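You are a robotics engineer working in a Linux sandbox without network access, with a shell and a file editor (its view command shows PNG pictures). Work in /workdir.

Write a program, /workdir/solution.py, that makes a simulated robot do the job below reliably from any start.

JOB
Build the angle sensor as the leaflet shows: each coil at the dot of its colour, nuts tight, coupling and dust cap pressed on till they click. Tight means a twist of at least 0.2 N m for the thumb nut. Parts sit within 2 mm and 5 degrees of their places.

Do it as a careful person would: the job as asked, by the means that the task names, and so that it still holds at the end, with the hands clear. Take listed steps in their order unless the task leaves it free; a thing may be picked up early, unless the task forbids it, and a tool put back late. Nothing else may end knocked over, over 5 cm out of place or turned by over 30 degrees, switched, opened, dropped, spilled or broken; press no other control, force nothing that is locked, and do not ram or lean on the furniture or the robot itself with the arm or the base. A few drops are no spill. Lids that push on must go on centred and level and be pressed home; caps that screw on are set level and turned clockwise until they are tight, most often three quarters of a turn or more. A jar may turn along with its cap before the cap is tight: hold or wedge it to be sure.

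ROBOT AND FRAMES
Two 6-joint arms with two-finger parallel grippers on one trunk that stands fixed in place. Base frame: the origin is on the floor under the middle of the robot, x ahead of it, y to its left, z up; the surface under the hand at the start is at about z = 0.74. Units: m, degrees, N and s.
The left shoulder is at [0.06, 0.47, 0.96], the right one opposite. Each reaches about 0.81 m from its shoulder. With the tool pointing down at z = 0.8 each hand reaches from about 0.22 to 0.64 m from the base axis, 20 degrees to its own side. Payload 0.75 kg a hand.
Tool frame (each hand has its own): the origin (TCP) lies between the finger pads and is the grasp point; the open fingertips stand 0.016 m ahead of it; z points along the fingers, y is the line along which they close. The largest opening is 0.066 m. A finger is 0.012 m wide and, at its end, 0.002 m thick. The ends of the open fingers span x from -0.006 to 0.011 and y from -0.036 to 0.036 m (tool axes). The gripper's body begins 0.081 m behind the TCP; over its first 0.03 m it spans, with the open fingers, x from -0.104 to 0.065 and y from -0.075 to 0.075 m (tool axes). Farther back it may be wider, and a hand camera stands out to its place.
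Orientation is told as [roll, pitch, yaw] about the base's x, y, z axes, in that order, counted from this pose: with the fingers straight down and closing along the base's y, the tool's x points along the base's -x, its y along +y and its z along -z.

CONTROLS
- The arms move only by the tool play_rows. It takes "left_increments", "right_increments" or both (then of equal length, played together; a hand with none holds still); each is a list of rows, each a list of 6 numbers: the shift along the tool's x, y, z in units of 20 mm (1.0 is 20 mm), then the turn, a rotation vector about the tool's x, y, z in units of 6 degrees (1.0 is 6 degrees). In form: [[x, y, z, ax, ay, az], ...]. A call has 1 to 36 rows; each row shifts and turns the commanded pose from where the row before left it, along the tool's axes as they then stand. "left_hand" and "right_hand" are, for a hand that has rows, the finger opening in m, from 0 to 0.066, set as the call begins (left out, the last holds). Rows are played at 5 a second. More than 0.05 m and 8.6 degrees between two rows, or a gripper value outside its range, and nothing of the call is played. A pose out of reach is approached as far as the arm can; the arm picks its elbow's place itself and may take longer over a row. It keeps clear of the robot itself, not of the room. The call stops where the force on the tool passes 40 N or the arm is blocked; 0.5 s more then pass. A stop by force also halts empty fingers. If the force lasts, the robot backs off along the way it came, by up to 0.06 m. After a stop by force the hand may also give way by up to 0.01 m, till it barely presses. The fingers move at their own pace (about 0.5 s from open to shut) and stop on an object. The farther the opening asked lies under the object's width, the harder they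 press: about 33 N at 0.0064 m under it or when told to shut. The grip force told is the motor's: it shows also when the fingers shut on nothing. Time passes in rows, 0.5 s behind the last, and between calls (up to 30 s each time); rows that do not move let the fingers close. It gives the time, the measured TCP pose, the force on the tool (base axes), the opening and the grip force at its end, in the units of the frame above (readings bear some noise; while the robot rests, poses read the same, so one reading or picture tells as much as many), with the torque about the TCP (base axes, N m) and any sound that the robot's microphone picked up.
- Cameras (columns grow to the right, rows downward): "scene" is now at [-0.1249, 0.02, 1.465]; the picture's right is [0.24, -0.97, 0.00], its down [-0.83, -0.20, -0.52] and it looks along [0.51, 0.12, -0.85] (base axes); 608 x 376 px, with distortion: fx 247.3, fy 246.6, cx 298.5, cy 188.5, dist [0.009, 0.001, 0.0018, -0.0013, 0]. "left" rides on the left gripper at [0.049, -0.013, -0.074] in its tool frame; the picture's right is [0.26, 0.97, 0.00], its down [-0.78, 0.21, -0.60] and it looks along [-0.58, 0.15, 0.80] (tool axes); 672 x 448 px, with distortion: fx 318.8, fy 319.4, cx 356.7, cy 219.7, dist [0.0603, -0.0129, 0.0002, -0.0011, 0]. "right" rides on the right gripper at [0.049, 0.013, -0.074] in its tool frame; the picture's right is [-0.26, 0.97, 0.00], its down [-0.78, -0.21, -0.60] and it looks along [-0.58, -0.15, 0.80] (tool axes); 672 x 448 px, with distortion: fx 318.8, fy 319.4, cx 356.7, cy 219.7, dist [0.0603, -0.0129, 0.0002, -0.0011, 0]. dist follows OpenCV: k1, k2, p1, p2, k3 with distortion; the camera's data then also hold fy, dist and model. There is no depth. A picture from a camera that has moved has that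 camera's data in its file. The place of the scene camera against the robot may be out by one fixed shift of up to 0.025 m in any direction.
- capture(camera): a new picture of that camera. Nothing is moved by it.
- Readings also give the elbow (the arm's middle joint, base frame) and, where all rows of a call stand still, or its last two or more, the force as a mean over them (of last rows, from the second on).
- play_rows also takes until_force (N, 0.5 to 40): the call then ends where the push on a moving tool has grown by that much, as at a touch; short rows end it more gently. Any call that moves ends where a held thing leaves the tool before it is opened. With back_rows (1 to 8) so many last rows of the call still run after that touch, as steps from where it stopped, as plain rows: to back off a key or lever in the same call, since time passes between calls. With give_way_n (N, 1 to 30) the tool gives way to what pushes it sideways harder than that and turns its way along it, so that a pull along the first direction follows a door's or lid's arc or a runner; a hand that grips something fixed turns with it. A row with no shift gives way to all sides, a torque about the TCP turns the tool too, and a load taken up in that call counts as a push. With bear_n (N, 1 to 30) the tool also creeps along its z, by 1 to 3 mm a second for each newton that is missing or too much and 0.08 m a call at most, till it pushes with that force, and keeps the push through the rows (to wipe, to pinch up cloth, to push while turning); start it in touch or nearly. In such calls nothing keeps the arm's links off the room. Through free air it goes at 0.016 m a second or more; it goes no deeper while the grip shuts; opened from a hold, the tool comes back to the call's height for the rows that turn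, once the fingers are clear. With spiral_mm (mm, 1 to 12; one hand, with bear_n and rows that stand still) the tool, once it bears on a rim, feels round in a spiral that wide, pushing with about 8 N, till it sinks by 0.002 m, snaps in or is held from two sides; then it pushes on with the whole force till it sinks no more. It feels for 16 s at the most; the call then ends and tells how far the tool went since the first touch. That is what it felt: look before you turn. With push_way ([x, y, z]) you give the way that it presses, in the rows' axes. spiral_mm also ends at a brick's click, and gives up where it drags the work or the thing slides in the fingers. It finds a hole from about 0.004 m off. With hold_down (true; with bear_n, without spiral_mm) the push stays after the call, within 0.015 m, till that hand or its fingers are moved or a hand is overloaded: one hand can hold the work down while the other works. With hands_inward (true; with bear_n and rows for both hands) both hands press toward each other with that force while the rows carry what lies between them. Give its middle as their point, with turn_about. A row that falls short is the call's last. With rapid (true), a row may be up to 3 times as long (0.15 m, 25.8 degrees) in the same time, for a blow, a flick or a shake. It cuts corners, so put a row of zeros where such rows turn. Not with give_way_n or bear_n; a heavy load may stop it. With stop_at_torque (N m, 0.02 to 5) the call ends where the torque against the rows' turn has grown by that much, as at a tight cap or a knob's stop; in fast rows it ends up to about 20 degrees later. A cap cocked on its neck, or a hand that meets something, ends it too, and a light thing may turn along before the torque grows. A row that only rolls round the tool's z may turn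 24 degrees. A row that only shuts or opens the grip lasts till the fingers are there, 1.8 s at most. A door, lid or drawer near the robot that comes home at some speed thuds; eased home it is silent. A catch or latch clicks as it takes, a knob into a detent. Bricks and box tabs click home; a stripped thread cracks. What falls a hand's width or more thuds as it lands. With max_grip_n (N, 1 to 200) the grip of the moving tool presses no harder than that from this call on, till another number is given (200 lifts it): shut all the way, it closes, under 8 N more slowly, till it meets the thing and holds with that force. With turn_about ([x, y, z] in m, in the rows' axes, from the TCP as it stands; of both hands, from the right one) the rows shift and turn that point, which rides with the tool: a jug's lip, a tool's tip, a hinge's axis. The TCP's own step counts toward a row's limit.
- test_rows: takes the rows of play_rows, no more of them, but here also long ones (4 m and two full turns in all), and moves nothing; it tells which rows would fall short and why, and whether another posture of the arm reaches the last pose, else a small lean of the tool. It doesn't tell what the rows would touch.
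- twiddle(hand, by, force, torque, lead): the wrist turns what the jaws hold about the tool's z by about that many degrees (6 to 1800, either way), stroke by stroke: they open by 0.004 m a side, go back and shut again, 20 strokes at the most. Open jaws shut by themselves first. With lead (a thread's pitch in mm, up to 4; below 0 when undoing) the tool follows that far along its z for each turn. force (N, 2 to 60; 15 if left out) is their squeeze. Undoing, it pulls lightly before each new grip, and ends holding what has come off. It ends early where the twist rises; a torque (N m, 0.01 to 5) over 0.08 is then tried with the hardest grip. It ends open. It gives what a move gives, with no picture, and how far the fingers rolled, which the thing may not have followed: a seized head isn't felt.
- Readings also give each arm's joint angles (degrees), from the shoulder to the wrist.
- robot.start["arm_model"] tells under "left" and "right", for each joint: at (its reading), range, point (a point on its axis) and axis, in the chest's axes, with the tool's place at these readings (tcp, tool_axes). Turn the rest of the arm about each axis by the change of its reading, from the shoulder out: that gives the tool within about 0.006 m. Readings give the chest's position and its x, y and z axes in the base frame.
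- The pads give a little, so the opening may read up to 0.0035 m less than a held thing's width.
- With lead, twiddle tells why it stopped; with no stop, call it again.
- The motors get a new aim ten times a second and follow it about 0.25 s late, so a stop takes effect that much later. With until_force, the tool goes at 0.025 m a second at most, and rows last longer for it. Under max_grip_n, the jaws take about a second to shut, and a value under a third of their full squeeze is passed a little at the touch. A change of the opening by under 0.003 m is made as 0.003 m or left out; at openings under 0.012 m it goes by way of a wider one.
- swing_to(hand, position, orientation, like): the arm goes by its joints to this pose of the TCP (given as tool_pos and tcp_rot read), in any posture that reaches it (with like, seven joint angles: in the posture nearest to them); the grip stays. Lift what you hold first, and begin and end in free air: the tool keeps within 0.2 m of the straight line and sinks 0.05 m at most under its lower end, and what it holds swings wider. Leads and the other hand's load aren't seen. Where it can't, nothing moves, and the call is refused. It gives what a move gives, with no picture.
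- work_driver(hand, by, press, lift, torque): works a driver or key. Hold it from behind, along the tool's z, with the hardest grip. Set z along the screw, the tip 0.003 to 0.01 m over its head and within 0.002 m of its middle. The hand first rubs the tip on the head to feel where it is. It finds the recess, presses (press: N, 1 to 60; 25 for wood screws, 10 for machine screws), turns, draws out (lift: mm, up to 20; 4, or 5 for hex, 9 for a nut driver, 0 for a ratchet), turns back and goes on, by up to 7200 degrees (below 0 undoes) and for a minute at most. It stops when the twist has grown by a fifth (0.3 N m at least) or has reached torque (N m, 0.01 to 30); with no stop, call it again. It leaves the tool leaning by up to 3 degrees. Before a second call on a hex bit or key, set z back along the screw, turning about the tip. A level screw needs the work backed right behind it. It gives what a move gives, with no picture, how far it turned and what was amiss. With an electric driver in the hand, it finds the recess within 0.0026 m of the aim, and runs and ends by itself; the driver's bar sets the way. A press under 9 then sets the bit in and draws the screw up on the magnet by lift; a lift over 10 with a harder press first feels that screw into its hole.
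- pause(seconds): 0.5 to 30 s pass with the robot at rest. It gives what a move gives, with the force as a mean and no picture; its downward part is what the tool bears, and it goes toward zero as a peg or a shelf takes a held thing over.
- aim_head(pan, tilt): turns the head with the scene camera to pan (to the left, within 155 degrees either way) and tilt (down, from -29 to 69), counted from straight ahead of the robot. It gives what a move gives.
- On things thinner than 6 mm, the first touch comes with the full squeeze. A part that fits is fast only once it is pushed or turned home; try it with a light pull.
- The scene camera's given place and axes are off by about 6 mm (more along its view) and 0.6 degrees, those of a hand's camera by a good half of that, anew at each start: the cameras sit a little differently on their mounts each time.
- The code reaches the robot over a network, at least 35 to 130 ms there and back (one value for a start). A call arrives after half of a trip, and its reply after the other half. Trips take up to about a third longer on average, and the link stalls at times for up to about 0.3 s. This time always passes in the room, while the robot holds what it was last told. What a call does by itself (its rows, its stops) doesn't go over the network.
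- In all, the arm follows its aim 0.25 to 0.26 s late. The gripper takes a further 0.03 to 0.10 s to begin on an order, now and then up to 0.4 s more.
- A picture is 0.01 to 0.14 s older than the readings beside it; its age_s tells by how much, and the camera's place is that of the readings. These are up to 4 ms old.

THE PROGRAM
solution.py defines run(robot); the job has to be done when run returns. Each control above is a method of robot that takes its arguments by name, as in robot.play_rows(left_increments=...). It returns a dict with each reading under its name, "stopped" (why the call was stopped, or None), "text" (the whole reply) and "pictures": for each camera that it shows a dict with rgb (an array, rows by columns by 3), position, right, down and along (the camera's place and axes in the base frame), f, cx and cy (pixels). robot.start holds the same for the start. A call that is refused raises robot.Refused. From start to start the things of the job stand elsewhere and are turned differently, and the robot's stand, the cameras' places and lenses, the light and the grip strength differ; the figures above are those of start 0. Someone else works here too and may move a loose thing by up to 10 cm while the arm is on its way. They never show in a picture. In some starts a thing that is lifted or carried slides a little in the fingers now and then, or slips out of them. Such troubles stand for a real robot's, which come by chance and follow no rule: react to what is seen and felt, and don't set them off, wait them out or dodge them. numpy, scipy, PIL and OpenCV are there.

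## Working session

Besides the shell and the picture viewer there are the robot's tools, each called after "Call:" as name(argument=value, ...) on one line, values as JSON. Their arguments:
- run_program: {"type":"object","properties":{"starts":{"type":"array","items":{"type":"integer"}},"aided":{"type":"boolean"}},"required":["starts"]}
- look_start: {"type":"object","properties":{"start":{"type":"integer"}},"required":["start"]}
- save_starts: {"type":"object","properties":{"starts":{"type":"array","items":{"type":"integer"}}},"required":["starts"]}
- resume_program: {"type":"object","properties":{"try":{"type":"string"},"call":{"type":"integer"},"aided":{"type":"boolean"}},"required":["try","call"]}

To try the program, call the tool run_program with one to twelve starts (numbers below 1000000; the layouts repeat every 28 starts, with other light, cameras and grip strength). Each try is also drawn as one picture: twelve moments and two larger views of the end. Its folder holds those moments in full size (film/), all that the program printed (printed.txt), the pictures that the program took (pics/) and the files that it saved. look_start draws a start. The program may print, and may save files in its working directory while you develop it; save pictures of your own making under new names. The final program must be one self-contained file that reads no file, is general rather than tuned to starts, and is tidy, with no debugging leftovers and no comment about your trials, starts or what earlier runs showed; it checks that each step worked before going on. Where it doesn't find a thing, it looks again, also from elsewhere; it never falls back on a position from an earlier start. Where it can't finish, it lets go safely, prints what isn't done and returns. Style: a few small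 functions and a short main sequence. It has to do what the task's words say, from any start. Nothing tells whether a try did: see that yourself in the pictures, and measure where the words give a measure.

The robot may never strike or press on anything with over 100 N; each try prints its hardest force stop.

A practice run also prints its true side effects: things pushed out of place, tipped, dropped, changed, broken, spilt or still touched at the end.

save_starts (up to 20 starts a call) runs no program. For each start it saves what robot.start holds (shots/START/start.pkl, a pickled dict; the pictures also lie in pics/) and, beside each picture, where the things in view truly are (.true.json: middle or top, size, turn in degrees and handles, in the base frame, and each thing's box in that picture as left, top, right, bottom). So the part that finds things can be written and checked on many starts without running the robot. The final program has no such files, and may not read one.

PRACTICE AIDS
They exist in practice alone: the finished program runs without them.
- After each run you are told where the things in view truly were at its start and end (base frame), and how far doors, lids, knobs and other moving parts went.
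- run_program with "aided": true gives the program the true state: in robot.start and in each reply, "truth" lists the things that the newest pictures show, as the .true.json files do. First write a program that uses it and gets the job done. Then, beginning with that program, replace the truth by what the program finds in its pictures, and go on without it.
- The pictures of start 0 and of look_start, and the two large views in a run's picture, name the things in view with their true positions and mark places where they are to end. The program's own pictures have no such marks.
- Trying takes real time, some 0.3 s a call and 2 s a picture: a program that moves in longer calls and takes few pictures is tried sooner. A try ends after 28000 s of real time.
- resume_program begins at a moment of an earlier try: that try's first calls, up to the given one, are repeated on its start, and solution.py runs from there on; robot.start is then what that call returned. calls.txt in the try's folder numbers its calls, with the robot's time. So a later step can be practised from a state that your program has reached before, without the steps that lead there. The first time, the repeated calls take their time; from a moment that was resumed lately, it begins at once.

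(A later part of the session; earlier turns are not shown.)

```bash
cd /workdir && cat src/f_survey.py src/g_plan.py
```

```text
# ---------------------------------------------------------------- looking over the table

WORK_AREA = Chart(25 * MM, (0.2, 0.78), (-0.55, 0.62)).points(TABLE + 0.01).reshape(-1, 3)


def well_seen(arm, tools, points):
    """For each tool pose, which points the hand camera would show steeply and from near enough."""
    seen = []
    for camera in tools @ arm.mount:
        rays = points - camera[:3, 3]
        pixels = arm.lens.pixels(points, camera)
        clear = arm.lens.shows(pixels[:, None] + [(25, 25), (-25, 25), (0, -25)]).all(1)
        seen.append(clear & (np.linalg.norm(rays, axis=1) < 0.42) & (unit(rays)[:, 2] < -0.68))
    return seen


def survey_poses(bench, points, wanted):
    """Arms and tool poses that between them show each point as often as is wanted."""
    options, covers = [], []
    for arm in bench.arms:
        grid = np.meshgrid(np.arange(-30, 91, 10) * DEG, np.arange(0.25, 0.7, 0.06), [0.95, 1.0], np.array([-15, 0, 15]) * DEG,
                           np.array([-30, 0, 30]) * DEG)
        heading, out, z, tilt, swerve = (g.ravel() for g in grid)
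        heading, out = heading * arm.side + bench.chance.uniform(-5, 5) * DEG, out + bench.chance.uniform(-0.02, 0.02)
        places = shoulder(arm.side) * [1, 1, 0] + np.c_[out * np.cos(heading), out * np.sin(heading), z]
        tools = stack(places, tool_axes(heading + swerve, tilt))
        tools = tools[(arm.room(tools) > 2 * DEG) & (places[:, 0] > 0.22) & (places[:, 1] * arm.side < 0.1)]
        tools = tools[bench.clearance(tools, gripper_points(arm.side, OPEN)[::5]) > 0.04]
        options += [(arm, tool) for tool in tools]
        covers += well_seen(arm, tools, points)
    covers, eyes = np.array(covers, float), np.array([(tool @ arm.mount)[:3, 3] for arm, tool in options])
    wanted, chosen = np.array(wanted, float), []
    while (covers @ wanted).max() > min(4, len(points) / 2):
        best = np.argmax(covers @ wanted)
        chosen.append(options[best])
        wanted = np.maximum(wanted - covers[best], 0)
        covers[np.linalg.norm(eyes - eyes[best], axis=1) < 0.05] = 0
    return sorted(chosen, key=lambda o: (o[0].side, heading_to(o[0], o[1][:3, 3]) * o[0].side))


def survey(bench, points, wanted):
    """Pictures from the hand cameras that show the points."""
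    views = []
    for arm, tool in survey_poses(bench, points, wanted):
        bench.make_way(arm)
        bench.travel(arm, tool, opening=OPEN)
        views.append(arm.look())
        log("survey", views[-1], arm)
    return views


def work_top(bench, head_view):
    """The cells of the chart that belong to this table and do not lie under what stands at its back."""
    mat = head_view.colours(CHART.points(TABLE)) == MAT
    _, labels = cv2.connectedComponents(opened(mat, 0.015).astype(np.uint8))
    near = labels[on_fixture(bench, CHART.points(TABLE), 0.1) & (labels > 0)]
    outline = cv2.convexHull(cv2.findNonZero((labels == np.bincount(near).argmax()).astype(np.uint8)))
    top = cv2.fillConvexPoly(np.zeros(mat.shape, np.uint8), outline, 1)
    top |= np.roll(top, -12, 0) & (CHART.xy[..., 0] < 0.24)
    x, y = np.moveaxis(CHART.xy, -1, 0)
    return (top > 0) & (bench.relief < 0.84) & (x > PLATFORM_EDGE) & (x < 0.8) & (abs(y) < 0.62)


# ---------------------------------------------------------------- finding the parts

SURE, LIKELY = 0.7, 0.33


def colour_shares(views, z):
    """For each colour class, the share of the pictures that show a cell of the chart in it at this height."""
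    points = CHART.points(z)
    votes = np.zeros((BLUE + 1,) + points.shape[:2], np.float32)
    for view in views:
        rays = points - view.camera[:3, 3]
        near = np.nonzero(np.einsum("ijk,ijk->ij", rays, rays) < 2.4 * rays[..., 2] ** 2)
        colours = view.colours(points[near])
        votes[(colours,) + near] += (colours >= 0) * unit(rays[near])[:, 2] ** 2
    return votes / np.maximum(votes.sum(0), 1e-6)


def patches(shares, kind, allowed):
    """Places where a patch of the kind's colour and size stands out from what is round it, the clearest first."""
    span = int((kind.patch + 0.01) / CHART.pitch) + 1
    radius = np.hypot(*np.mgrid[-span:span + 1, -span:span + 1]) * CHART.pitch
    inner, outer = radius < kind.patch, (radius > kind.patch + 0.003) & (radius < kind.patch + 0.01)
    contrast = cv2.filter2D(shares[kind.paint[0][1]].sum(0), -1, inner / inner.sum() - 0.85 * outer / outer.sum())
    peaks = (contrast == cv2.dilate(contrast, disc(2 * kind.patch + 0.006))) & (contrast > 0.22) & allowed
    return CHART.xy[peaks][np.argsort(-contrast[peaks])]


def paint_match(views, kind, places, others=()):
    """For each of a stack of poses, how well the pictures' colours agree with the kind's."""
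    shares = []
    for points, colours in kind.paint:
        world = points @ np.swapaxes(places[:, :3, :3], 1, 2) + places[:, None, :3, 3]
        seen = np.array([view.colours(world) for view in views])
        shares.append((np.isin(seen, colours).sum((0, 2)) + 0.5) / ((seen >= 0).sum((0, 2)) + 1))
    return np.mean(shares, 0)


def resting_poses(views, kind, xy, floor):
    """The ways in which a part may rest on a surface at this height with its patch at xy, where its colours fit."""
    if kind.keyed:
        flat = np.array([pose(np.r_[xy, floor + 0.006], rot_z(a)) for a in np.arange(0, 360, 5) * DEG])
        match = paint_match(views, kind, flat)
        best = flat[np.argmax(match + np.roll(match, 1) + np.roll(match, -1))]
        return [best @ pose([0, 0, z], rot_z(a * DEG)) for a in (0, -6, 6) for z in (0.003, -0.005)]
    patch = np.array([0, 0, kind.paint[0][0][0, 2]])
    ways = [(0, 0, patch[2] + 0.002)] + [(180, 0, kind.height - patch[2])] * (not kind.long and not kind.flips)
    ways += [(90, heading, kind.lying) for heading in range(0, 180 if kind.flips else 360, 20)]
    ways += [(19, heading, patch[2] + 0.003) for heading in range(0, 360, 72) if kind.height < 0.03]
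    poses = np.array([pose(np.r_[xy, floor + z], rot_z(heading * DEG) @ rot_y(tilt * DEG)) @ pose(-patch) for tilt, heading, z in ways])
    match = paint_match(views, kind, poses)
    return poses[match > match.max() - 0.3]


def best_views(views, point, radius, count=3):
    """The pictures that show most of what lies round the point, from near and from above."""
    rim = point + np.array([polar(radius, a) + (0,) for a in range(0, 360, 45)] + [(0, 0, 0.02)])
    rays = np.array([view.camera[:3, 3] for view in views]) - point
    shown = np.array([view.shows(view.pixels(rim)).mean() for view in views])
    merit = shown ** 3 * rays[:, 2] / (rays ** 2).sum(1)
    return [views[k] for k in np.argsort(-merit)[:count] if merit[k] > 0.35 * merit.max() and shown[k] > 0.5]


def agreement(views, kind, place, others):
    """How well a part in this pose explains the pictures' edges and colours."""
    edges = np.mean([fit_shape([view], kind.shape, place, spread_of(0.7, 0.5), others, (2, 1.5)).score for view in views])
    return edges * min(1.0, paint_match(views, kind, place[None])[0] / 0.6) / kind.clarity


def recognise(views, kind, xy, floor, others):
    """The pose in which a part of this kind explains the pictures best near xy, and how well it does."""
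    views = best_views(views, np.r_[xy, floor + 0.01], kind.patch + 0.004)
    best, first = (0.0, None), 0.0
    for guess in resting_poses(views, kind, xy, floor) if views else ():
        spread = spread_of([5, 5, 4 if len(views) > 1 else 2], [7, 7, 10], lever=guess[:3, 3] - carry(guess, kind.shape.middle))
        start = search_shape(views[0], kind.shape, guess, spread, others, 8, 1, (9, 7, 5, 4, 3, 2) if kind.keyed else (4, 3, 2))
        first = max(first, start.score)
        if start.score < max(0.7 * first, 0.2):
            continue
        place = fit_shape(views, kind.shape, guess, spread, others, (4, 3, 2, 2), start.pose).pose
        score = agreement(views, kind, place, others) * (1 if kind.long or place[2, 2] > 0.8 else 0.8)
        if score > best[0] and -0.005 < kind.shape.lowest(place) - floor < 0.016:
            best = score, place
        if best[0] > 0.78:
            break
    return best


def overlaps(part, bench):
    """Whether a part would take up the same room as the sensor or another part."""
    def inside(one, shape, place):
        return shape.gap(carry(inv(place) @ one.pose, one.kind.paint[0][0])).min() < 1.5 * MM
    return any(inside(part, *thing) for thing in bench.things()) or any(inside(p, part.shape, part.pose) for p in bench.parts)


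def missing(bench):
    """How many parts of each kind are neither fitted nor known to lie somewhere."""
    known = bench.fitted + [part.kind for part in bench.parts]
    return {kind: kind.count - known.count(kind) for kind in KINDS if kind.count > known.count(kind)}


def find_parts(bench, views, allowed, floor):
    """Adds the missing parts that the pictures show on a surface at this height to the bench."""
    low, high, found = colour_shares(views, floor + 0.012), colour_shares(views, floor + 0.023), []
    for kind, count in missing(bench).items():
        for xy in patches(high if kind is SHAFT else low, kind, allowed)[:count + 14]:
            sure = [part for score, part in found if score > SURE]
            if sum(part.kind is kind for part in sure) >= count:
                break
            others = bench.things() + [(part.shape, part.pose) for part in sure]
            if all(shape.gap(carry(inv(place), [np.r_[xy, floor + 0.01]]))[0] > 0 for shape, place in others):
                score, place = recognise(views, kind, xy, floor, others)
                doubted = any(other is kind and np.linalg.norm(xy - spot[:2]) < 0.02 for other, spot in bench.doubted)
                if score > (SURE if doubted else LIKELY):
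                    found.append((score, Part(kind, place)))
    for score, part in sorted(found, key=lambda f: -f[0]):
        if part.kind in missing(bench) and not overlaps(part, bench):
            bench.parts.append(part)
            note_part(part, score)


def chart_table(bench, views):
    """Heights of the mat, of the dark holders on it and of what stands behind them; and where the mat is bare."""
    shares = colour_shares(views, TABLE + 0.002)
    seen = shares.sum(0) > 0.5
    bench.mat, bench.dark = np.where(seen, shares[MAT] > 0.25, bench.mat), np.where(seen, shares[DARK] > 0.4, bench.dark)
    under = np.any([footprint(part, 0.005 if part.kind.keyed else 0.002) for part in bench.parts] + [seen & False], 0)
    holders = opened(~bench.mat & bench.dark & ~under, 0.007)
    bench.relief = np.maximum(skyline(bench, ~bench.mat & ~grown(holders | under, 0.004), 0.06), TABLE + 0.008 * holders)
    bench.relief[on_fixture(bench, CHART.points(TABLE), 0.002)] = BASE_TOP - 0.008
    bench.relief[CHART.xy[..., 0] < PLATFORM_EDGE] = PLATFORM_TOP
    keyed = np.any([footprint(part, 0.008) for part in bench.parts if part.kind.keyed] + [seen & False], 0)
    bench.bare = (bench.relief == TABLE) & (bench.mat | under & ~grown(holders, 0.01)) & ~keyed


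def floors(bench):
    """The surfaces on which a part may lie: their cells and heights."""
    points = CHART.points(TABLE)
    fixture, deck = on_fixture(bench, points), np.linalg.norm(CHART.xy - bench.base[:2, 3], axis=-1) < 0.069
    deck_height = 0.052 if PLATE in bench.fitted else 0.04 if BOARD in bench.fitted else 0.0
    return [(bench.top & ~fixture, TABLE), (fixture & ~deck, BASE_TOP - 0.008), (deck, BASE_TOP + deck_height)]


def search(bench, around=None, radius=0.13):
    """Looks for the missing parts, round a point or all over the table; more often where the mat is covered."""
    cells = CHART.cells(WORK_AREA)
    keep = bench.top[cells]
    if around is not None:
        keep &= np.linalg.norm(WORK_AREA[:, :2] - around[:2], axis=1) < radius
    views = survey(bench, WORK_AREA[keep], (1 + (around is not None) + grown(~bench.mat, 0.015)[cells])[keep].clip(1, 2))
    for part in list(bench.parts):
        showing = best_views(views, part.middle, part.kind.patch + 0.004)
        near = around is None or np.linalg.norm(part.middle[:2] - around[:2]) < radius
        if near and showing and paint_match(showing, part.kind, part.pose[None])[0] < 0.3:
            bench.parts.remove(part)
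    for allowed, floor in floors(bench)[:3 if bench.fitted or bench.doubted else 2]:
        if missing(bench):
            find_parts(bench, views, allowed, floor)
    chart_table(bench, views)


def first_search(bench, head_view):
    bench.top = work_top(bench, head_view)
    bench.mat = head_view.colours(CHART.points(TABLE)) == MAT
    bench.dark = np.zeros_like(bench.mat)
    search(bench)


# ---------------------------------------------------------------- choosing grasps

TILTS = np.r_[-165:-60:15, -60:60:5, 60:181:15] * DEG
HEADINGS = np.arange(0, 360, 7.5) * DEG
SLACK, LIFT = 4 * MM, 0.05
REGRASP, AWKWARD = 2.5, 12.0
ANCHORS = [(0.28, 0), (0.38, 0)] + [(x, way * y) for way in (1, -1) for x, y in ((0.33, 0.14), (0.33, 0.33), (0.47, 0.25))]
Move = namedtuple("Move", "part arm hold place")


def backed(tools, distance):
    """The tool drawn back half along its fingers and half upward."""
    out = np.array(tools)
    out[..., :3, 3] += distance * unit(UP - out[..., :3, 2])
    return out


def lifted(tools, height):
    out = np.array(tools)
    out[..., 2, 3] += height
    return out


@functools.cache
def holds(kind):
    """Tool poses in the part's frame, by tilt and heading, and which of them keep the hand off the rest of the part."""
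    tilt, heading = (g.ravel() for g in np.meshgrid(TILTS, HEADINGS, indexing="ij"))
    axes = tool_axes(heading, tilt)
    lean = np.clip(tilt / (40 * DEG), -1, 1) * (abs(tilt) < 61 * DEG) * (not kind.long)
    pinch = np.c_[4 + 2 * lean, 0 * lean, 12.8 - 0.5 * abs(lean)] * MM
    tools = stack(kind.grip - (axes @ pinch[..., None])[..., 0], axes).reshape(len(TILTS), -1, 4, 4)
    cloud = gripper_points(1, kind.width + 2 * SLACK)
    return tools, np.array([kind.shape.gap(carry(tool, cloud)).min() > MM for tool in tools[:, 0]])


def gap_cost(gap):
    return np.exp(np.minimum((2 - gap / MM) / 1.5, 6))


def reach_costs(arm, tools, lift, weight):
    """How awkward tool poses are for the joints, and how far they lean."""
    costs = np.full(tools.shape[:-2], np.inf)
    steep = tools[..., 2, 2] < -0.49
    if steep.any():
        some = tools[steep]
        room = np.min([arm.room(way) for way in (lifted(some, -2 * MM), backed(some, 0.05), lifted(some, lift))], 0)
        lean = 1 + some[:, 2, 2]
        costs[steep] = np.where(room > 0, np.exp(-abs(room) / (2.5 * DEG)) + weight * lean * (1 + 3 * lean), np.inf)
    return costs


def crowding(bench, arm, part, tools, lift):
    """How near the open hand comes to other things in these poses, on its way there and lifted from there."""
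    near, wide = (gripper_points(arm.side, opening) for opening in (part.kind.width + 2 * SLACK, OPEN))
    ways = [(tools, near), (backed(tools, 0.02), near[::2]), (backed(tools, 0.05), wide[::3]),
            (lifted(tools, lift / 2), near[::3]), (lifted(tools, lift), near[::5])]
    return gap_cost(np.min([bench.clearance(way, cloud, [part], 0.01) for way, cloud in ways], 0))


def hand_costs(bench, arm, part, tools, lift):
    costs = reach_costs(arm, tools, lift, 2)
    good = np.isfinite(costs)
    if good.any():
        costs[good] += crowding(bench, arm, part, tools[good], lift)
    return costs


class Station:
    """A pose in which a part is taken up or put down, and what each hold of each arm costs there.
    At first only the table is allowed for. The hand must be able to swing round the part by arc."""

    def __init__(self, bench, part, place, lift=LIFT, weight=2, arc=0.0):
        options, free = holds(part.kind)
        self.part, self.place, self.lift, self.arc, self.tools = part, place, lift, arc, place @ options
        self.reach = np.array([reach_costs(arm, self.tools, lift, weight) for arm in bench.arms])
        self.reach[:, ~free] = np.inf
        good = np.isfinite(self.reach).any(0)
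        cloud = gripper_points(1, part.kind.width + 2 * SLACK)
        self.costs, self.checked = self.reach.copy(), [False, False]
        self.costs[:, good] += gap_cost((self.tools[good, 2, :3] @ cloud.T).min(1, initial=1) + self.tools[good, 2, 3] - TABLE)
        self.sum_up()

    def check(self, bench, index):
        good = self.costs[index] < AWKWARD
        if good.any():
            self.costs[index][good] = self.reach[index][good] + crowding(bench, bench.arms[index], self.part, self.tools[good], self.lift)
        self.checked[index] = True
        self.sum_up()

    def sum_up(self):
        """A round part can be put down with any heading, so that only the tilt of a hold counts for it."""
        costs = maximum_filter1d(np.where(self.costs < AWKWARD, self.costs, 1e3), 1 + int(self.arc / HEADINGS[1]), mode="wrap")
        costs = costs + 0.3 * (TILTS < 0)[:, None]
        self.summary = (costs if self.part.kind.keyed else costs.min(2, keepdims=True)).astype(np.float32)


def stances(part):
    """The poses that the part may be taken to have."""
    over = part.pose @ pose([0, 0, part.kind.height], rot_y(np.pi))
    return [place for place in [part.pose] + [over] * part.kind.flips if place[2, 2] > -0.5 or not part.kind.flips]


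def free_spots(bench, part):
    """Places on the bare mat with room for the part and the fingers."""
    free = bench.bare & bench.top
    for other in bench.parts:
        if other is not part:
            free &= ~footprint(other, 0.004)
    room = cv2.distanceTransform(free.astype(np.uint8), cv2.DIST_L2, 5) * CHART.pitch
    spots = []
    for anchor in ANCHORS:
        merit = np.minimum(room, part.shape.size + 0.025) - 0.12 * np.linalg.norm(CHART.xy - anchor, axis=-1)
        cell = np.unravel_index(np.where(room > part.shape.size + 0.004, merit, -1).argmax(), room.shape)
        if room[cell] > part.shape.size + 0.004 and all(np.linalg.norm(CHART.xy[cell] - spot) > 0.03 for spot in spots):
            spots.append(CHART.xy[cell])
    return spots


def rests(bench, part, lying):
    """Poses in which the part can be set down on the mat: upright, and on its side if asked for."""
    kind, yaws = part.kind, np.arange(0, 360, 30) * DEG
    ways = [pose(axes=rot_z(yaw)) for yaw in (yaws if kind.keyed else yaws[:1])]
    if lying and not kind.keyed:
        ways += [pose(kind.lying * UP, rot_z(yaw) @ rot_y(np.pi / 2)) @ pose(-kind.shape.middle) for yaw in yaws]
    return [shifted(way, np.r_[spot, TABLE]) for spot in free_spots(bench, part) for way in ways]


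def easiest_route(bench, goal, starts, between, regrasp):
    """The cost of the easiest way from any start to the goal, and its first move."""
    stations = [goal] + starts + between
    while True:
        costs = np.array([station.summary.ravel() for station in stations])
        links = np.array([(costs + row).min(1) for row in costs]) + regrasp
        links[1:1 + len(starts)] = 1e4
        total, onward = dijkstra(links, indices=0, return_predecessors=True)
        path = [1 + np.argmin(total[1:1 + len(starts)])]
        if total[path[0]] > 500:
            return np.inf, None
        while path[-1]:
            path.append(onward[path[-1]])
        legs = [(stations[a], stations[b], np.unravel_index((costs[a] + costs[b]).argmin(), goal.summary.shape))
                for a, b in zip(path, path[1:])]
        unchecked = [(station, way[0]) for a, b, way in legs for station in (a, b) if not station.checked[way[0]]]
        if not unchecked:
            break
        unchecked[0][0].check(bench, unchecked[0][1])
    start, end, (arm, tilt, heading) = legs[0]
    if not start.part.kind.keyed:
        heading = start.costs[arm, tilt].argmin()
    note("route", start.part.kind.name, len(legs), bench.arms[arm].name, total[path[0]] - regrasp, TILTS[tilt] / DEG, start.costs[arm, tilt, heading], end.summary[arm, tilt].min())
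    return total[path[0]] - regrasp, (start, arm, inv(start.place) @ start.tools[tilt, heading], None if end is goal else end.place)


def plan(bench, parts, goal, regrasp):
    """The next move that brings one of these parts nearer the goal; its place is None if it leads to the goal."""
    starts = [Station(bench, part, place, bench.headroom(part.pose)) for part in parts for place in stances(part)]
    cost, first = easiest_route(bench, goal, starts, [], regrasp)
    if cost > regrasp + 1:
        lying = any(start.place[2, 2] < 0.7 for start in starts)
        between = [Station(bench, parts[0], place) for place in rests(bench, parts[0], lying)]
        cost, first = easiest_route(bench, goal, starts, between, regrasp)
    if first is None:
        return None
    start, arm, hold, place = first
    start.part.pose = start.place
    return Move(start.part, bench.arms[arm], hold, place)


def turns_about(bench, grip, place, lift):
    """The place turned about the part's axis in even steps, and what it costs to bring the held part to each."""
    yaws = np.arange(0, 360, 360 if grip.part.kind.keyed else 4) * DEG
    places = np.array([place @ pose(axes=rot_z(yaw)) for yaw in yaws])
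    return places, hand_costs(bench, grip.arm, grip.part, places @ grip.hold, lift)
```

```bash
cd /workdir && cat src/h_hand.py
```

```text
# ---------------------------------------------------------------- taking parts up and setting them down

class Grip:
    """A part in a hand; hold is the tool's pose in the part's frame."""

    def __init__(self, arm, part, hold):
        self.arm, self.part, self.hold = arm, part, hold

    def on_tool(self, points):
        return carry(inv(self.hold), points)

    def look(self, others=()):
        """Sees how the part truly sits; it swivels most easily about the line between the fingers."""
        view = self.arm.look()
        tool, kind = view.camera @ inv(self.arm.mount), self.part.kind
        guess = tool @ inv(self.hold)
        pivot = carry(guess, kind.grip)
        spread = spread_of([2, 0.6, 2], [1.5, 6, 2], tool[:3, :3], guess[:3, 3] - pivot)
        best = Fit(guess, 0.0, 0, None)
        for swivel in (0, 12, -12, 25, -25, 45, -45):
            start = pose(pivot, turn(tool[:3, 1] * swivel * DEG)) @ pose(-pivot) @ guess
            fit = search_shape(view, kind.shape, start, spread, others, reach=18, reaches=(8, 6, 4, 3, 2, 2, 1.5))
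            best = fit if fit.score > best.score + 0.05 * (swivel != 0) else best
            if best.score > 0.6 * kind.clarity:
                break
        log("held", view, self.arm, fit=best, kind=kind.name)
        note_fit("held", best, inv(self.hold), inv(tool) @ best.pose)
        if best.score < 0.3:
            raise Mishap("the %s does not show between the fingers" % kind.name)
        self.hold, self.part.pose = inv(best.pose) @ tool, best.pose
        return view


def close_look(bench, view, part):
    """The pose of a loose part as a near picture shows it, or None if it is not there."""
    kind, others = part.kind, bench.things([part])
    lever = part.pose[:3, 3] - part.middle
    place = search_shape(view, kind.shape, part.pose, spread_of([3, 3, 2], [4, 4, 5], lever=lever), others, 16, 3, (6, 4, 3, 2, 2, 1.5)).pose
    score = agreement([view], kind, place, others)
    if score < SURE:
        floor = TABLE if not on_fixture(bench, part.middle) else kind.shape.lowest(part.pose)
        score, place = max((score + 0.05, place), recognise([view], kind, part.middle[:2], floor, others), key=lambda f: f[0])
    log("loose", view, None, fit=Fit(place, score, 0, None), kind=kind.name)
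    note_fit("loose", Fit(place, score, 0, None), part.pose, place)
    if score < 0.4:
        return None
    if place[2, 2] > np.cos(3 * DEG) and abs(place[2, 3] - TABLE) < 2.5 * MM:
        upright = pose(np.r_[place[:2, 3], TABLE], rot_z(yaw_of(place)))
        place = fit_shape([view], kind.shape, upright, spread_of([2, 2, 0.2], [0.3, 0.3, 3]), others, (4, 3, 2, 1.5)).pose
    return place


def approach(bench, move):
    """Brings the open hand near the part and looks at it; tells whether it lies as was thought."""
    part, arm = move.part, move.arm
    bench.make_way(arm)
    bench.travel(arm, backed(part.pose @ move.hold, 0.05), opening=OPEN)
    place = close_look(bench, arm.look(), part)
    if place is None:
        bench.parts.remove(part)
        bench.doubted.append((part.kind, part.middle))
        search(bench, part.middle)
        return False
    change = step_between(part.pose @ move.hold, place @ move.hold)
    part.pose = place
    return np.linalg.norm(change[:3]) < 5 * MM and np.linalg.norm(change[3:]) < 7 * DEG


def mark_obstacle(bench, arm, clear_of):
    """Notes that something stands under the fingertips."""
    for way in (1, -1):
        tip = carry(arm.tool, [0.004, way * (arm.width / 2 + 0.002), 0.015])
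        cells = (np.linalg.norm(CHART.xy - tip[:2], axis=-1) < 0.005) & ~footprint(clear_of, 0.001)
        bench.relief[cells] = np.maximum(bench.relief[cells], tip[2])


def close_on(bench, move):
    """Lowers the open fingers round the part and shuts them."""
    part, arm, kind = move.part, move.arm, move.part.kind
    tool, pinch = part.pose @ move.hold, carry(inv(move.hold), [kind.grip])

    def miss():
        return np.linalg.norm(carry(arm.tool, pinch) - carry(tool, pinch))

    arm.go(backed(tool, 0.02), opening=kind.width + 2 * SLACK, max_grip_n=60)
    arm.settle(backed(tool, 0.02), pinch, 1.2 * MM, 2 * MM)
    blocked = arm.move(tool, 5 * MM) or miss() > 6.5 * MM
    if not blocked:
        arm.learn()
        arm.settle(tool, pinch, 1.2 * MM, 1.0 * MM, 3)
    if blocked or miss() > 3.5 * MM:
        mark_obstacle(bench, arm, part)
        raise Mishap("something is in the way of the fingers")
    arm.grip(0)
    note("gripped", arm.width / MM, (carry(arm.tool, pinch) - carry(tool, pinch))[0] / MM, "q3", arm.joints[2] / DEG)
    if abs(arm.width + MM - kind.width) > 3 * MM:
        arm.grip(kind.width + 2 * SLACK)
        raise Mishap("the fingers did not close on the " + kind.name)
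    held = inv(arm.tool) @ part.pose
    return Grip(arm, part, inv(shifted(held, carry(held, kind.grip) * [0, -1, 0])))


def take(bench, move):
    """Picks the part up and looks how it sits between the fingers; one that sits fast on the sensor is left there."""
    part, arm = move.part, move.arm
    grip = close_on(bench, move)
    bench.hold(grip)
    if on_fixture(bench, part.middle) and not arm.comes_free():
        release(bench)
    else:
        arm.go(lifted(part.pose @ move.hold, bench.headroom(part.pose)))
        grip.look()
    return grip


def release(bench):
    """Opens the hand without disturbing what it holds, and backs off."""
    if bench.grip:
        arm, part, here = bench.grip.arm, bench.grip.part, bench.grip.arm.tool
        part.pose = here @ inv(bench.grip.hold)
        arm.relax()
        arm.grip(part.kind.width + 2 * SLACK)
        bench.grip = None
        bench.parts.append(part)
        arm.go(backed(here, 0.05))


def set_down(bench, grip, places):
    """Puts the held part on the mat, in the first of these poses that is easy, or else in the easiest."""
    arm, best = grip.arm, (AWKWARD, None)
    for place in places:
        turns, costs = turns_about(bench, grip, place, LIFT)
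        best = min(best, (costs.min(), turns[costs.argmin()]), key=lambda option: option[0])
        if best[0] < 3:
            break
    place = best[1]
    if place is None:
        raise Mishap("there is no place to put the %s down" % grip.part.kind.name)
    bench.travel(arm, lifted(place @ grip.hold, LIFT))
    grip.look()
    tool, middle = place @ grip.hold, grip.on_tool([grip.part.shape.middle])
    arm.go(lifted(tool, 6 * MM))
    arm.settle(lifted(tool, 6 * MM), middle, 2 * MM, 1 * MM)
    arm.follow([lifted(tool, 3 * MM), tool, arm.leaning(tool, 1.5 * MM), arm.leaning(tool, 2.5 * MM)])
    release(bench)
    grip.part.pose = place


def fetch(bench, kind, goal):
    """Gets a part of this kind into a hand with a hold that suits the goal, regrasping on the mat as needed."""
    regrasp = REGRASP
    for _ in range(12):
        parts = [part for part in bench.parts if part.kind is kind]
        parts = [part for part in parts if on_fixture(bench, part.middle)] or parts
        move = plan(bench, parts, goal(Part(kind, np.eye(4))), regrasp) if parts else None
        if move is None:
            bench.parts = [part for part in bench.parts if part.kind is not kind]
            search(bench)
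        elif approach(bench, move):
            grip = take(bench, move)
            if move.place is None or not bench.grip:
                return grip
            set_down(bench, grip, itertools.chain([move.place], rests(bench, move.part, move.place[2, 2] < 0.7)))
            regrasp += 0.5
    raise Mishap("no %s was found that can be taken" % kind.name)


def recover(bench):
    """Gets the hands clear after a mishap; what is still held is put aside and what fell is looked for."""
    grip, spot = bench.grip, bench.grip and bench.grip.arm.tool[:3, 3]
    if grip and on_fixture(bench, spot) and not grip.arm.comes_free():
        return release(bench)
    for arm in bench.arms:
        if arm.tool[2, 3] < BASE_TOP + 0.13:
            arm.relax()
            rising = [lifted(arm.tool, height) for height in np.arange(0.01, BASE_TOP + 0.14 - arm.tool[2, 3], 0.01)]
            arm.glide([tool for tool in rising if arm.room(tool) > -2 * DEG] or [arm.tool])
    if grip and grip.arm.width > 0.3 * grip.part.kind.width:
        set_down(bench, grip, rests(bench, grip.part, True))
    elif grip:
        bench.grip = None
        bench.doubted.append((grip.part.kind, spot))
        search(bench, spot)
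```

```bash
cd /workdir && cat src/i_build.py; cat t50.py; cat sub.py
```

```text
# ---------------------------------------------------------------- fitting parts to the sensor

GOLDEN_ANGLE = 137.5


class Seat:
    """A part's place in the sensor (mm). The part meets what guides it at gate above that place, and the
    fingers can take it down to short above it. begin gets it onto its guide and finish gets it home."""

    def __init__(self, kind, at, height, gate, begin, finish, short=0.0):
        self.kind, self.pose, self.gate, self.short = kind, pose(np.r_[at, height] * MM), gate * MM, short * MM
        self.begin, self.finish = begin, finish
        self.holes = np.array([hole + (0,) for hole in (RODS if kind.keyed else [(0, 0)])]) * MM


def search_offset(count):
    """The next point of a widening spiral, along and across the line of sight; depth is seen less well."""
    return np.array(polar(0.6 * MM * np.sqrt(max(count - 2, 0)), GOLDEN_ANGLE * count)) * [1.5, 0.9]


def sensor_in(bench, view, others):
    """The sensor's pose as this picture has it, which takes out what the calibration leaves."""
    fit = fit_shape([view], bench.sensor, bench.base, spread_of(0.8, 0.15), others, reaches=(4, 3, 2, 1.5))
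    if fit.score < 0.5:
        wider = search_shape(view, bench.sensor, bench.base, spread_of([1.5, 1.5, 1], 0.3), others, reach=12)
        fit = wider if wider.score > fit.score + 0.05 else fit
    log("sensor", view, None, fit=fit)
    note_fit("sensor", fit, bench.base, fit.pose)
    return fit.pose if fit.score > 0.3 else bench.base


def shaft_tip(bench):
    return carry(bench.shaft.pose, SHAFT.height * UP)


def sight_shaft(bench, arm):
    """Looks from above how the shaft leans in its one bearing."""
    tools = viewpoints(bench, arm, bench.base[:3, 3] + 0.05 * UP, (0.16, 0.2), margin=0.02)
    if len(tools):
        bench.travel(arm, tools[np.argmax(unit((tools @ arm.mount)[:, :3, 3] - bench.base[:3, 3])[:, 2])], opening=OPEN)
        view = arm.look()
        base = sensor_in(bench, view, [(SHAFT.shape, bench.shaft.pose)])
        upright = base @ pose(MM * UP)
        leans = [(0, 0)] + [polar(lean * DEG, heading) for lean in (3.5, 6.5) for heading in range(0, 360, 30)]
        fits = [fit_shape([view], SHAFT.shape, upright, spread_of([0.7, 0.7, 1], [5, 5, 0.1]), [(bench.sensor, base)],
                          start=nudged(upright, np.r_[0, 0, 0, lean, 0])) for lean in leans]
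        best = max(fits, key=lambda fit: fit.score)
        log("lean", view, arm, fit=best, kind=SHAFT.name)
        note_fit("lean", best, upright, best.pose)
        bench.shaft.pose = bench.base @ inv(base) @ best.pose


class Fitting:
    """A held part on its way into its seat."""

    def __init__(self, bench, grip, seat):
        self.bench, self.grip, self.arm, self.seat = bench, grip, grip.arm, seat
        self.headroom = bench.headroom(bench.base @ seat.pose)
        turns, costs = turns_about(bench, grip, lifted(bench.base @ seat.pose, seat.short), self.headroom)
        if costs.min() > 2 * AWKWARD:
            raise Mishap("the %s sits too far askew in the fingers" % seat.kind.name)
        index, self.span = easy_span(costs) if seat.kind is NUT else (costs.argmin(), None)
        self.place = lifted(inv(bench.base) @ turns[index], -seat.short)
        self.home, self.holes = bench.base @ self.place @ grip.hold, grip.on_tool(seat.holes)
        self.sight, self.arm.heard = None, ""

    def aim(self):
        """Looks at the part and the sensor together and sets home, the tool's pose with the part in its seat."""
        view = self.grip.look(self.bench.things())
        base = sensor_in(self.bench, view, [(self.grip.part.shape, self.grip.part.pose)])
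        self.home, self.holes = base @ self.place @ self.grip.hold, self.grip.on_tool(self.seat.holes)
        self.sight = unit((self.home[:3, 3] - view.camera[:3, 3]) * [1, 1, 0])
        note_truth(self.bench, self.grip, base)
        if self.arm.room(self.home) < -2 * DEG:
            raise Mishap("the %s has turned too far in the fingers" % self.seat.kind.name)

    def come_over(self, aside=np.zeros(3)):
        self.bench.travel(self.arm, shifted(self.home, aside + self.headroom * UP))

    def miss(self):
        """From the holes' places in the seat to where they are now."""
        return carry(self.arm.tool, self.holes) - carry(self.home, self.holes)

    def height(self):
        return self.miss()[:, 2].mean()

    def hover(self, height, aside=np.zeros(3)):
        """Rises or sinks to this height over the seat, aims afresh, and comes to rest there."""
        self.arm.goal = self.arm.joints
        self.arm.go(shifted(self.home, aside + (height + 2 * MM) * UP), 6 * MM)
        self.aim()
        self.arm.go(shifted(self.home, aside + height * UP), 3 * MM)
        self.arm.settle(shifted(self.home, aside + height * UP), self.holes, 1.2 * MM, 1.5 * MM, 3)

    def peck(self, height, offset, rise=5 * MM * UP, force=5, wiggle=1.3 * MM):
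        """Sets the part down at this height, shifted and turned by offset, and rubs it round a little.
        Returns how it is shifted and turned in the end."""
        arm, centre = self.arm, carry(self.home, self.holes).mean(0)

        def at(step):
            return pose(centre + np.r_[step[:2], height], rot_z(step[2])) @ pose(-centre) @ self.home

        def bearing_on(tool, share=1.0):
            light = min(force, 5) / 2
            return arm.leaning(arm.pressing(tool, self.holes.mean(0), share * (force - light)), share * light * MM)

        touch, twist = at(offset), DEG * self.seat.kind.keyed
        path = [shifted(touch, rise)] * 2 + [shifted(touch, rise * [1, 1, 0.5]), touch, bearing_on(touch, 0.5), bearing_on(touch)]
        rubs = [bearing_on(at(offset + np.r_[polar(wiggle, a), twist * np.sin(1.5 * a * DEG)])) for a in range(0, 451, 90) if wiggle]
        arm.goal = arm.joints
        arm.follow(path + rubs + path[-1:])
        return np.r_[self.miss().mean(0)[:2], turn_of(arm.tool[:3, :3] @ self.home[:3, :3].T)[2] * self.seat.kind.keyed]

    def feel_in(self, gate, depth=2.5 * MM, aside=np.zeros(3), force=5, fresh=True):
        """Pecks at the guide's mouth in a widening pattern till the part sinks in by depth."""
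        trim = np.zeros(3)
        for count in range(30):
            if count % 6 == 0 and (count or fresh):
                self.hover(gate + 5 * MM, aside)
                trim /= 2
            along, across = search_offset(count)
            wanted = along * self.sight + across * np.cross(UP, self.sight)
            wanted[2] = 0.15 * DEG * np.sqrt(count) * np.sin(2.0 * count) * self.seat.kind.keyed
            got = self.peck(gate, wanted + trim, 5 * MM * UP + aside, force)
            note_peck(self, count, got, gate)
            if self.height() < gate - depth:
                centre = carry(self.home, self.holes).mean(0)
                self.home = pose(centre + np.r_[got[:2], 0], rot_z(got[2])) @ pose(-centre) @ self.home
                return
            trim = np.clip(trim + 0.4 * (wanted - got), -3 * np.array([MM, MM, DEG]), 3 * np.array([MM, MM, DEG]))
        raise Mishap("the %s does not go in" % self.seat.kind.name)

    def lower(self):
        """Takes the part down along its guide, shaking it where it sticks."""
        arm = self.arm
        for attempt in range(6):
            before, arm.goal = self.height(), arm.joints
            end = lifted(self.home, max(before - 0.012, 0) if attempt or before < 0.02 else before / 2 - 0.005)
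            path = line_between(arm.tool, end, 3 * MM) + [arm.leaning(end, 3 * MM)]
            if attempt:
                path = [shifted(tool, np.r_[polar(1.2 * MM, 90 * k), 0]) for k, tool in enumerate(path + path[-1:] * 3)] + path[-1:]
            arm.follow(path)
            note("lower", self.miss().mean(0) / MM)
            if self.height() < 1.5 * MM or attempt and self.height() > before - 0.7 * MM:
                break

    def clicked(self):
        return "snap" in self.arm.heard or "click" in self.arm.heard

    def on_guide(self):
        """Whether the picture shows the part upright and in line with its seat."""
        self.aim()
        off = inv(self.home @ inv(self.grip.hold)) @ self.grip.part.pose
        return off[2, 2] > np.cos(9 * DEG) and np.linalg.norm(off[:2, 3]) < 4 * MM


def press_from_above(fitting):
    """Presses a part home with the tips of the open fingers."""
    arm, seat, axes = fitting.arm, fitting.seat, fitting.home[:3, :3]
    axes = tool_axes(np.arctan2(-axes[0, 1], axes[1, 1]), -np.arcsin(axes[2, 0]))[0]
    tip = np.array([4 + 5 * np.clip(-axes[2, 0] / 0.06, -1, 1), 0, 15.6]) * MM
    top = carry(fitting.bench.base @ seat.pose, seat.kind.height * UP)
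    tool, over = pose(top - axes @ tip, axes), seat.gate + 4 * MM
    arm.go(lifted(tool, over + 0.01), opening=max(seat.kind.width - 0.012, 0.012))
    arm.go(lifted(tool, over))
    arm.settle(lifted(tool, over), [tip], 0.8 * MM, 2 * MM)
    height = seat.short
    arm.move(lifted(tool, height), 2 * MM)
    for force in (4, 8, 12, 16, 20, 24, 28, 32, 35):
        before, height = height, (carry(arm.tool, tip) - top)[2]
        note("press", force, (carry(arm.tool, tip) - top) / MM, arm.heard)
        if force > 20 and before - 0.3 * MM < height < 0.5 * MM or arm.move(arm.pressing(lifted(tool, height), tip, force), 3 * MM):
            break
    arm.goal = arm.joints
    arm.move(lifted(tool, over))
    arm.go(backed(tool, 0.05))


def in_seat(fitting):
    """Lets the part go and looks whether it sits in its seat; if not, its pose is what the picture shows."""
    bench, arm, part, seat = fitting.bench, fitting.arm, fitting.grip.part, fitting.seat
    release(bench)
    arm.grip(OPEN)
    view, shape = arm.look(), part.shape
    base = sensor_in(bench, view, [(shape, part.pose)])
    others, home = [(bench.sensor, base)], base @ seat.pose
    lean = 5 if part.kind is SHAFT else 0.5
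    tilts = [np.r_[0, 0, 0, polar(tilt * DEG, heading), 0] for tilt, heading in [(0, 0)] + [(5, a) for a in range(0, 360, 60)]]
    seated = max((fit_shape([view], shape, home, spread_of([0.5, 0.5, 0.3], [lean, lean, 0.3]), others, (4, 3, 2, 1.5), nudged(home, tilt))
                  for tilt in tilts[:1 if lean < 1 else None]), key=lambda fit: fit.score)
    starts = [nudged(home, tilt) for tilt in tilts] + [lifted(home, z) for z in np.arange(0.004, seat.gate + 0.002, 0.004)] + [part.pose]
    free = max((fit_shape([view], shape, start, spread_of([0.7, 0.7, 3], [5, 5, 0.5]), others, (5, 3, 2, 1.5)) for start in starts),
               key=lambda fit: fit.score * min(1, fit.count / (0.6 * seated.count + 1)))
    log("seated", view, arm, fit=seated, free=tuple(free), kind=part.kind.name)
    note_seated(bench, part, seated, free, home)
    good = [fit for fit in (seated, free) if fit.score > max(0.4 * part.kind.clarity, 0.9 * free.score)
            and -3 * MM < fit.pose[2, 3] - home[2, 3] < 1.5 * MM and fit.pose[2, 2] > np.cos((3.5 + 1.5 * lean) * DEG)]
    part.pose = bench.base @ inv(base) @ (good + [free])[0].pose
    return bool(good)


def slide_on(fitting):
    """Takes down a part that slides freely once it has found its guide."""
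    seat, gate, aside = fitting.seat, fitting.seat.gate, np.zeros(3)
    if seat.kind.keyed:
        aside = pass_over_shaft(fitting)
    else:
        fitting.come_over()
    for _ in range(4):
        fitting.feel_in(gate, aside=aside)
        fitting.lower()
        if fitting.height() > seat.gate - 4.5 * MM:
            gate = fitting.height()
        elif fitting.on_guide():
            return
    raise Mishap("the %s does not slide on" % seat.kind.name)


def pass_over_shaft(fitting):
    """Takes the middle hole over the leaning shaft; returns how far aside the part must keep above its gate."""
    bench, arm = fitting.bench, fitting.arm
    lean = shaft_tip(bench) - carry(bench.base, fitting.seat.pose[:3, 3])
    tip, aside = lean[2] - fitting.seat.kind.shape.tubes[0, 2], lean * [1, 1, 0]
    fitting.come_over(aside)
    fitting.hover(lean[2] + 5 * MM, aside)
    if tip - 13 * MM > fitting.seat.gate + 5 * MM:
        arm.go(shifted(fitting.home, 0.8 * aside + (tip - 14 * MM) * UP), 3 * MM)
        return np.zeros(3)
    arm.go(shifted(fitting.home, 0.8 * aside + (fitting.seat.gate + 7 * MM) * UP), 3 * MM)
    return 0.45 * aside


def set_into_base(fitting):
    """Feels the rim of the first bearing's seat and starts the bearing in it."""
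    fitting.come_over()
    fitting.hover(fitting.seat.gate + 5 * MM)
    fitting.peck(fitting.seat.gate, np.r_[4.5 * MM * fitting.home[:2, 1], 0], wiggle=0)
    note("rim", fitting.height() / MM)
    fitting.feel_in(fitting.height(), 1.0 * MM, fresh=False)


def set_over_shaft(fitting):
    """Takes the second bearing over the shaft's tip and shoulder and starts it in the hub."""
    lean = shaft_tip(fitting.bench) - carry(fitting.bench.base, fitting.seat.pose[:3, 3])
    fitting.come_over(lean * [1, 1, 0])
    fitting.home = shifted(fitting.home, lean * [1, 1, 0])
    fitting.feel_in(lean[2], aside=lean * [1, 1, 0])
    fitting.arm.goal = fitting.arm.joints
    fitting.arm.move(lifted(fitting.home, 0.018), 3 * MM)
    fitting.aim()
    for force in (5, 8, 12, 16, 16, 20, 20, 24):
        fitting.peck(min(fitting.height(), 0.013), np.zeros(3), 2 * MM * UP, force)
        note("shoulder", force, fitting.miss()[0] / MM)
        if fitting.height() < 0.009:
            break


def click_on(fitting):
    """Sets a part on its plug and bears down on it till it clicks."""
    arm = fitting.arm
    fitting.come_over()
    fitting.feel_in(fitting.seat.gate, 2 * MM, force=9)
    for force in (10, 15, 20, 24, 28):
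        note("bear", force, fitting.miss()[0] / MM, arm.heard)
        if fitting.clicked() or arm.follow([arm.pressing(lifted(fitting.home, fitting.height()), fitting.holes[0], force)] * 3):
            break


def press_home(fitting):
    """Presses a part that sits on its guide till it is seen in its seat."""
    release(fitting.bench)
    if fitting.clicked() and in_seat(fitting):
        return True
    for _ in range(2):
        press_from_above(fitting)
        if in_seat(fitting):
            return True
    return False


# ---------------------------------------------------------------- the thumb nuts

PITCH, TURN = 1 * MM, 2 * np.pi
TIGHT = 0.2


def easy_span(costs):
    """The index of the easiest turn at which to start a nut, and the clockwise angles between which the hand can swing from there."""
    index = np.argmin(np.max([np.roll(costs, k) for k in range(16)], 0) + costs)
    easy = np.roll(costs, -index) < costs[index] + 2
    back, on = (len(list(itertools.takewhile(bool, way))) for way in (easy[1:26], easy[:-36:-1]))
    return index, np.array([-back, max(on, 10)]) * TURN / len(costs)


def sweep(fitting, start, end, height, offset=np.zeros(2), pace=7.5 * DEG):
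    """The tool's poses as it goes round the nut; angles count clockwise from home."""
    centre = carry(fitting.home, fitting.holes[0])
    return [pose(centre + np.r_[offset, height], rot_z(-angle)) @ pose(-centre) @ fitting.home
            for angle in np.linspace(start, end, int(abs(end - start) / pace) + 2)]


def start_thread(fitting):
    """Sets the nut on its rod and turns it till a light pull no longer lifts it."""
    arm, gate, arc = fitting.arm, fitting.seat.gate, fitting.span[1]
    note("arc", fitting.span / DEG)
    fitting.come_over()
    for count in range(10):
        fitting.hover(gate + 5 * MM)
        along, across = search_offset(count and 2 * count + 2)
        wanted, trim = along * fitting.sight + across * np.cross(UP, fitting.sight), np.zeros(3)
        for _ in range(4):
            got = fitting.peck(gate, wanted + trim, force=3, wiggle=0)
            note_peck(fitting, count, got, gate)
            if np.linalg.norm(got - wanted) < 0.5 * MM:
                break
            trim += 0.6 * (wanted - got)
        arm.follow([arm.pressing(tool, fitting.holes[0], 4) for tool in sweep(fitting, 0, arc, fitting.height(), (wanted + trim)[:2])])
        note_stroke(fitting, arc, False)
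        if not arm.comes_free():
            return
        arm.glide(sweep(fitting, arc, 0, gate + 7 * MM))
    raise Mishap("the nut does not take the thread")


def regrip(fitting, height, pace):
    """Lets the nut go, goes back to the start of the stroke and takes it again."""
    arm, middle = fitting.arm, fitting.span.mean()
    angle = wrap(-yaw_of(arm.tool @ inv(fitting.home)) - middle) + middle
    path = sweep(fitting, angle, fitting.span[0], height, pace=pace)
    arm.glide(path[:1] + path, opening=NUT.width + 2 * SLACK, rapid=True)
    note("  back", fitting.miss()[0] / MM, nut_truth(fitting))
    arm.settle(path[-1], fitting.holes, 1.8 * MM, 2.5 * MM)
    arm.grip(0)
    if abs(arm.width + MM - NUT.width) > 3 * MM:
        raise Mishap("the nut came off its rod")
    fitting.bench.hold(fitting.grip)


def tighten(fitting):
    """Runs the nut down stroke by stroke, at last in small steps, till the wrist feels that it is tight."""
    arm, thread = fitting.arm, TURN * fitting.seat.gate / PITCH
    pace = 22 * DEG / (1 + 1.5 * np.hypot(*fitting.home[:2, 2]))
    turned, twists = fitting.span[1], []
    arm.grip(NUT.width + 2 * SLACK)
    while turned < thread + 2.5 * TURN:
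        angle, height = fitting.span[0], max(thread - turned, 0) * PITCH / TURN - 2 * MM
        regrip(fitting, height, pace)
        while angle < fitting.span[1]:
            end = min(angle + max(thread - turned, 12 * DEG), fitting.span[1])
            arm.follow(sweep(fitting, angle, end, height, pace=pace)[1:], rapid=True)
            angle, turned, twists = end, turned + end - angle, twists + [arm.twist]
            note_stroke(fitting, turned, False)
            if np.sort(twists)[-2:].mean() > np.percentile(twists, 25) + 1.45 * TIGHT:
                return in_seat(fitting) or turned > thread - TURN
    return in_seat(fitting) and max(twists) > np.percentile(twists, 25) + TIGHT


# ---------------------------------------------------------------- the job

def seats(bench):
    """The seats in the leaflet's order; within a step, the hardest to reach comes first."""
    def far_first(step):
        def distance(seat):
            return min(np.linalg.norm(carry(bench.base, seat.pose[:3, 3]) - shoulder(arm.side)) for arm in bench.arms)
        return sorted(step, key=distance, reverse=True)

    coils = [COILS[max(COILS, key=lambda colour: votes[colour])] for votes in bench.dots]
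    return [Seat(BEARING, (0, 0), 0, 5.8, set_into_base, press_home, short=4.5),
            *far_first(Seat(kind, at, 0, 25, slide_on, in_seat) for kind, at in zip(coils, CORES)),
            Seat(SHAFT, (0, 0), 1, 9, slide_on, in_seat),
            *far_first(Seat(SPACER, at, 0, 57.4, slide_on, in_seat) for at in RODS),
            Seat(BOARD, (0, 0), 38, 19.4, slide_on, in_seat),
            Seat(PLATE, (0, 0), 40, 17.4, slide_on, in_seat),
            Seat(BEARING, (0, 0), 56, 10, set_over_shaft, press_home, short=4.5),
            *far_first(Seat(NUT, at, 52, 5.4, start_thread, tighten) for at in RODS),
            Seat(CAP, CONNECTOR, 54, 10, click_on, press_home),
            Seat(COUPLING, (0, 0), 70, 10, click_on, press_home)]


def add_to_sensor(bench, part, seat):
    bench.parts.remove(part)
    bench.fitted.append(seat.kind)
    if seat.kind is SHAFT:
        bench.shaft = part
        return
    bench.sensor = bench.sensor.joined(part.shape, seat.pose[:3, 3])
    if seat.begin is set_over_shaft:
        bench.sensor, bench.shaft = bench.sensor.joined(SHAFT.shape, MM * UP), None


def fit(bench, grip, seat):
    """Gets a part that is in the hand, or already fast on its guide, into its seat; tells whether it is."""
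    fitting = Fitting(bench, grip, seat)
    try:
        if bench.grip:
            seat.begin(fitting)
        else:
            bench.travel(grip.arm, backed(fitting.home, 0.05))
    except Slip:
        if np.linalg.norm(fitting.miss().mean(0)) > seat.gate - 2 * MM:
            raise
    return seat.finish(fitting)


def install(bench, seat):
    """Fits one part, trying afresh after a mishap; tells whether it sits in its seat."""
    def goal(part):
        place = lifted(bench.base @ seat.pose, seat.short)
        return Station(bench, part, place, bench.headroom(place), 5, 60 * DEG * (seat.kind is NUT))

    trouble = False
    for _ in range(8):
        try:
            if trouble:
                recover(bench)
            trouble = False
            if bench.shaft and seat.kind in (BOARD, PLATE, BEARING):
                sight_shaft(bench, min(bench.arms, key=lambda arm: np.linalg.norm(arm.tool[:3, 3] - bench.base[:3, 3])))
            grip = fetch(bench, seat.kind, goal)
            if fit(bench, grip, seat):
                add_to_sensor(bench, grip.part, seat)
                return True
            print("The %s is not in its seat yet." % seat.kind.name)
        except Mishap as mishap:
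            print("Trying again:", mishap)
            trouble = True
    return False
from dev import *
exec(open('exp/lib.py').read());print=_print
class R: start=None;Refused=None
for n in sys.argv[2:]:
    b=restore(R,sys.argv[1],int(n));print(n,[(p.kind.name,(p.middle/MM).round().tolist()) for p in b.parts if p.kind in (NUT,CAP,COUPLING)])
def sub(f,a,b,n=1):
    f=f if '/' in f else [g for g in __import__('glob').glob('/workdir/src/*.py') if g.split('/')[-1].startswith(f)][0]
    s=open(f).read();assert s.count(a)>=1,(f,a);assert n!=1 or s.count(a)==1,('many',f,a);open(f,'w').write(s.replace(a,b))
def between(f,a,b,new):
    f=[g for g in __import__('glob').glob('/workdir/src/*.py') if g.split('/')[-1].startswith(f)][0]
    s=open(f).read();i=s.index(a);j=s.index(b,i) if b else len(s);open(f,'w').write(s[:i]+new+s[j:])
```

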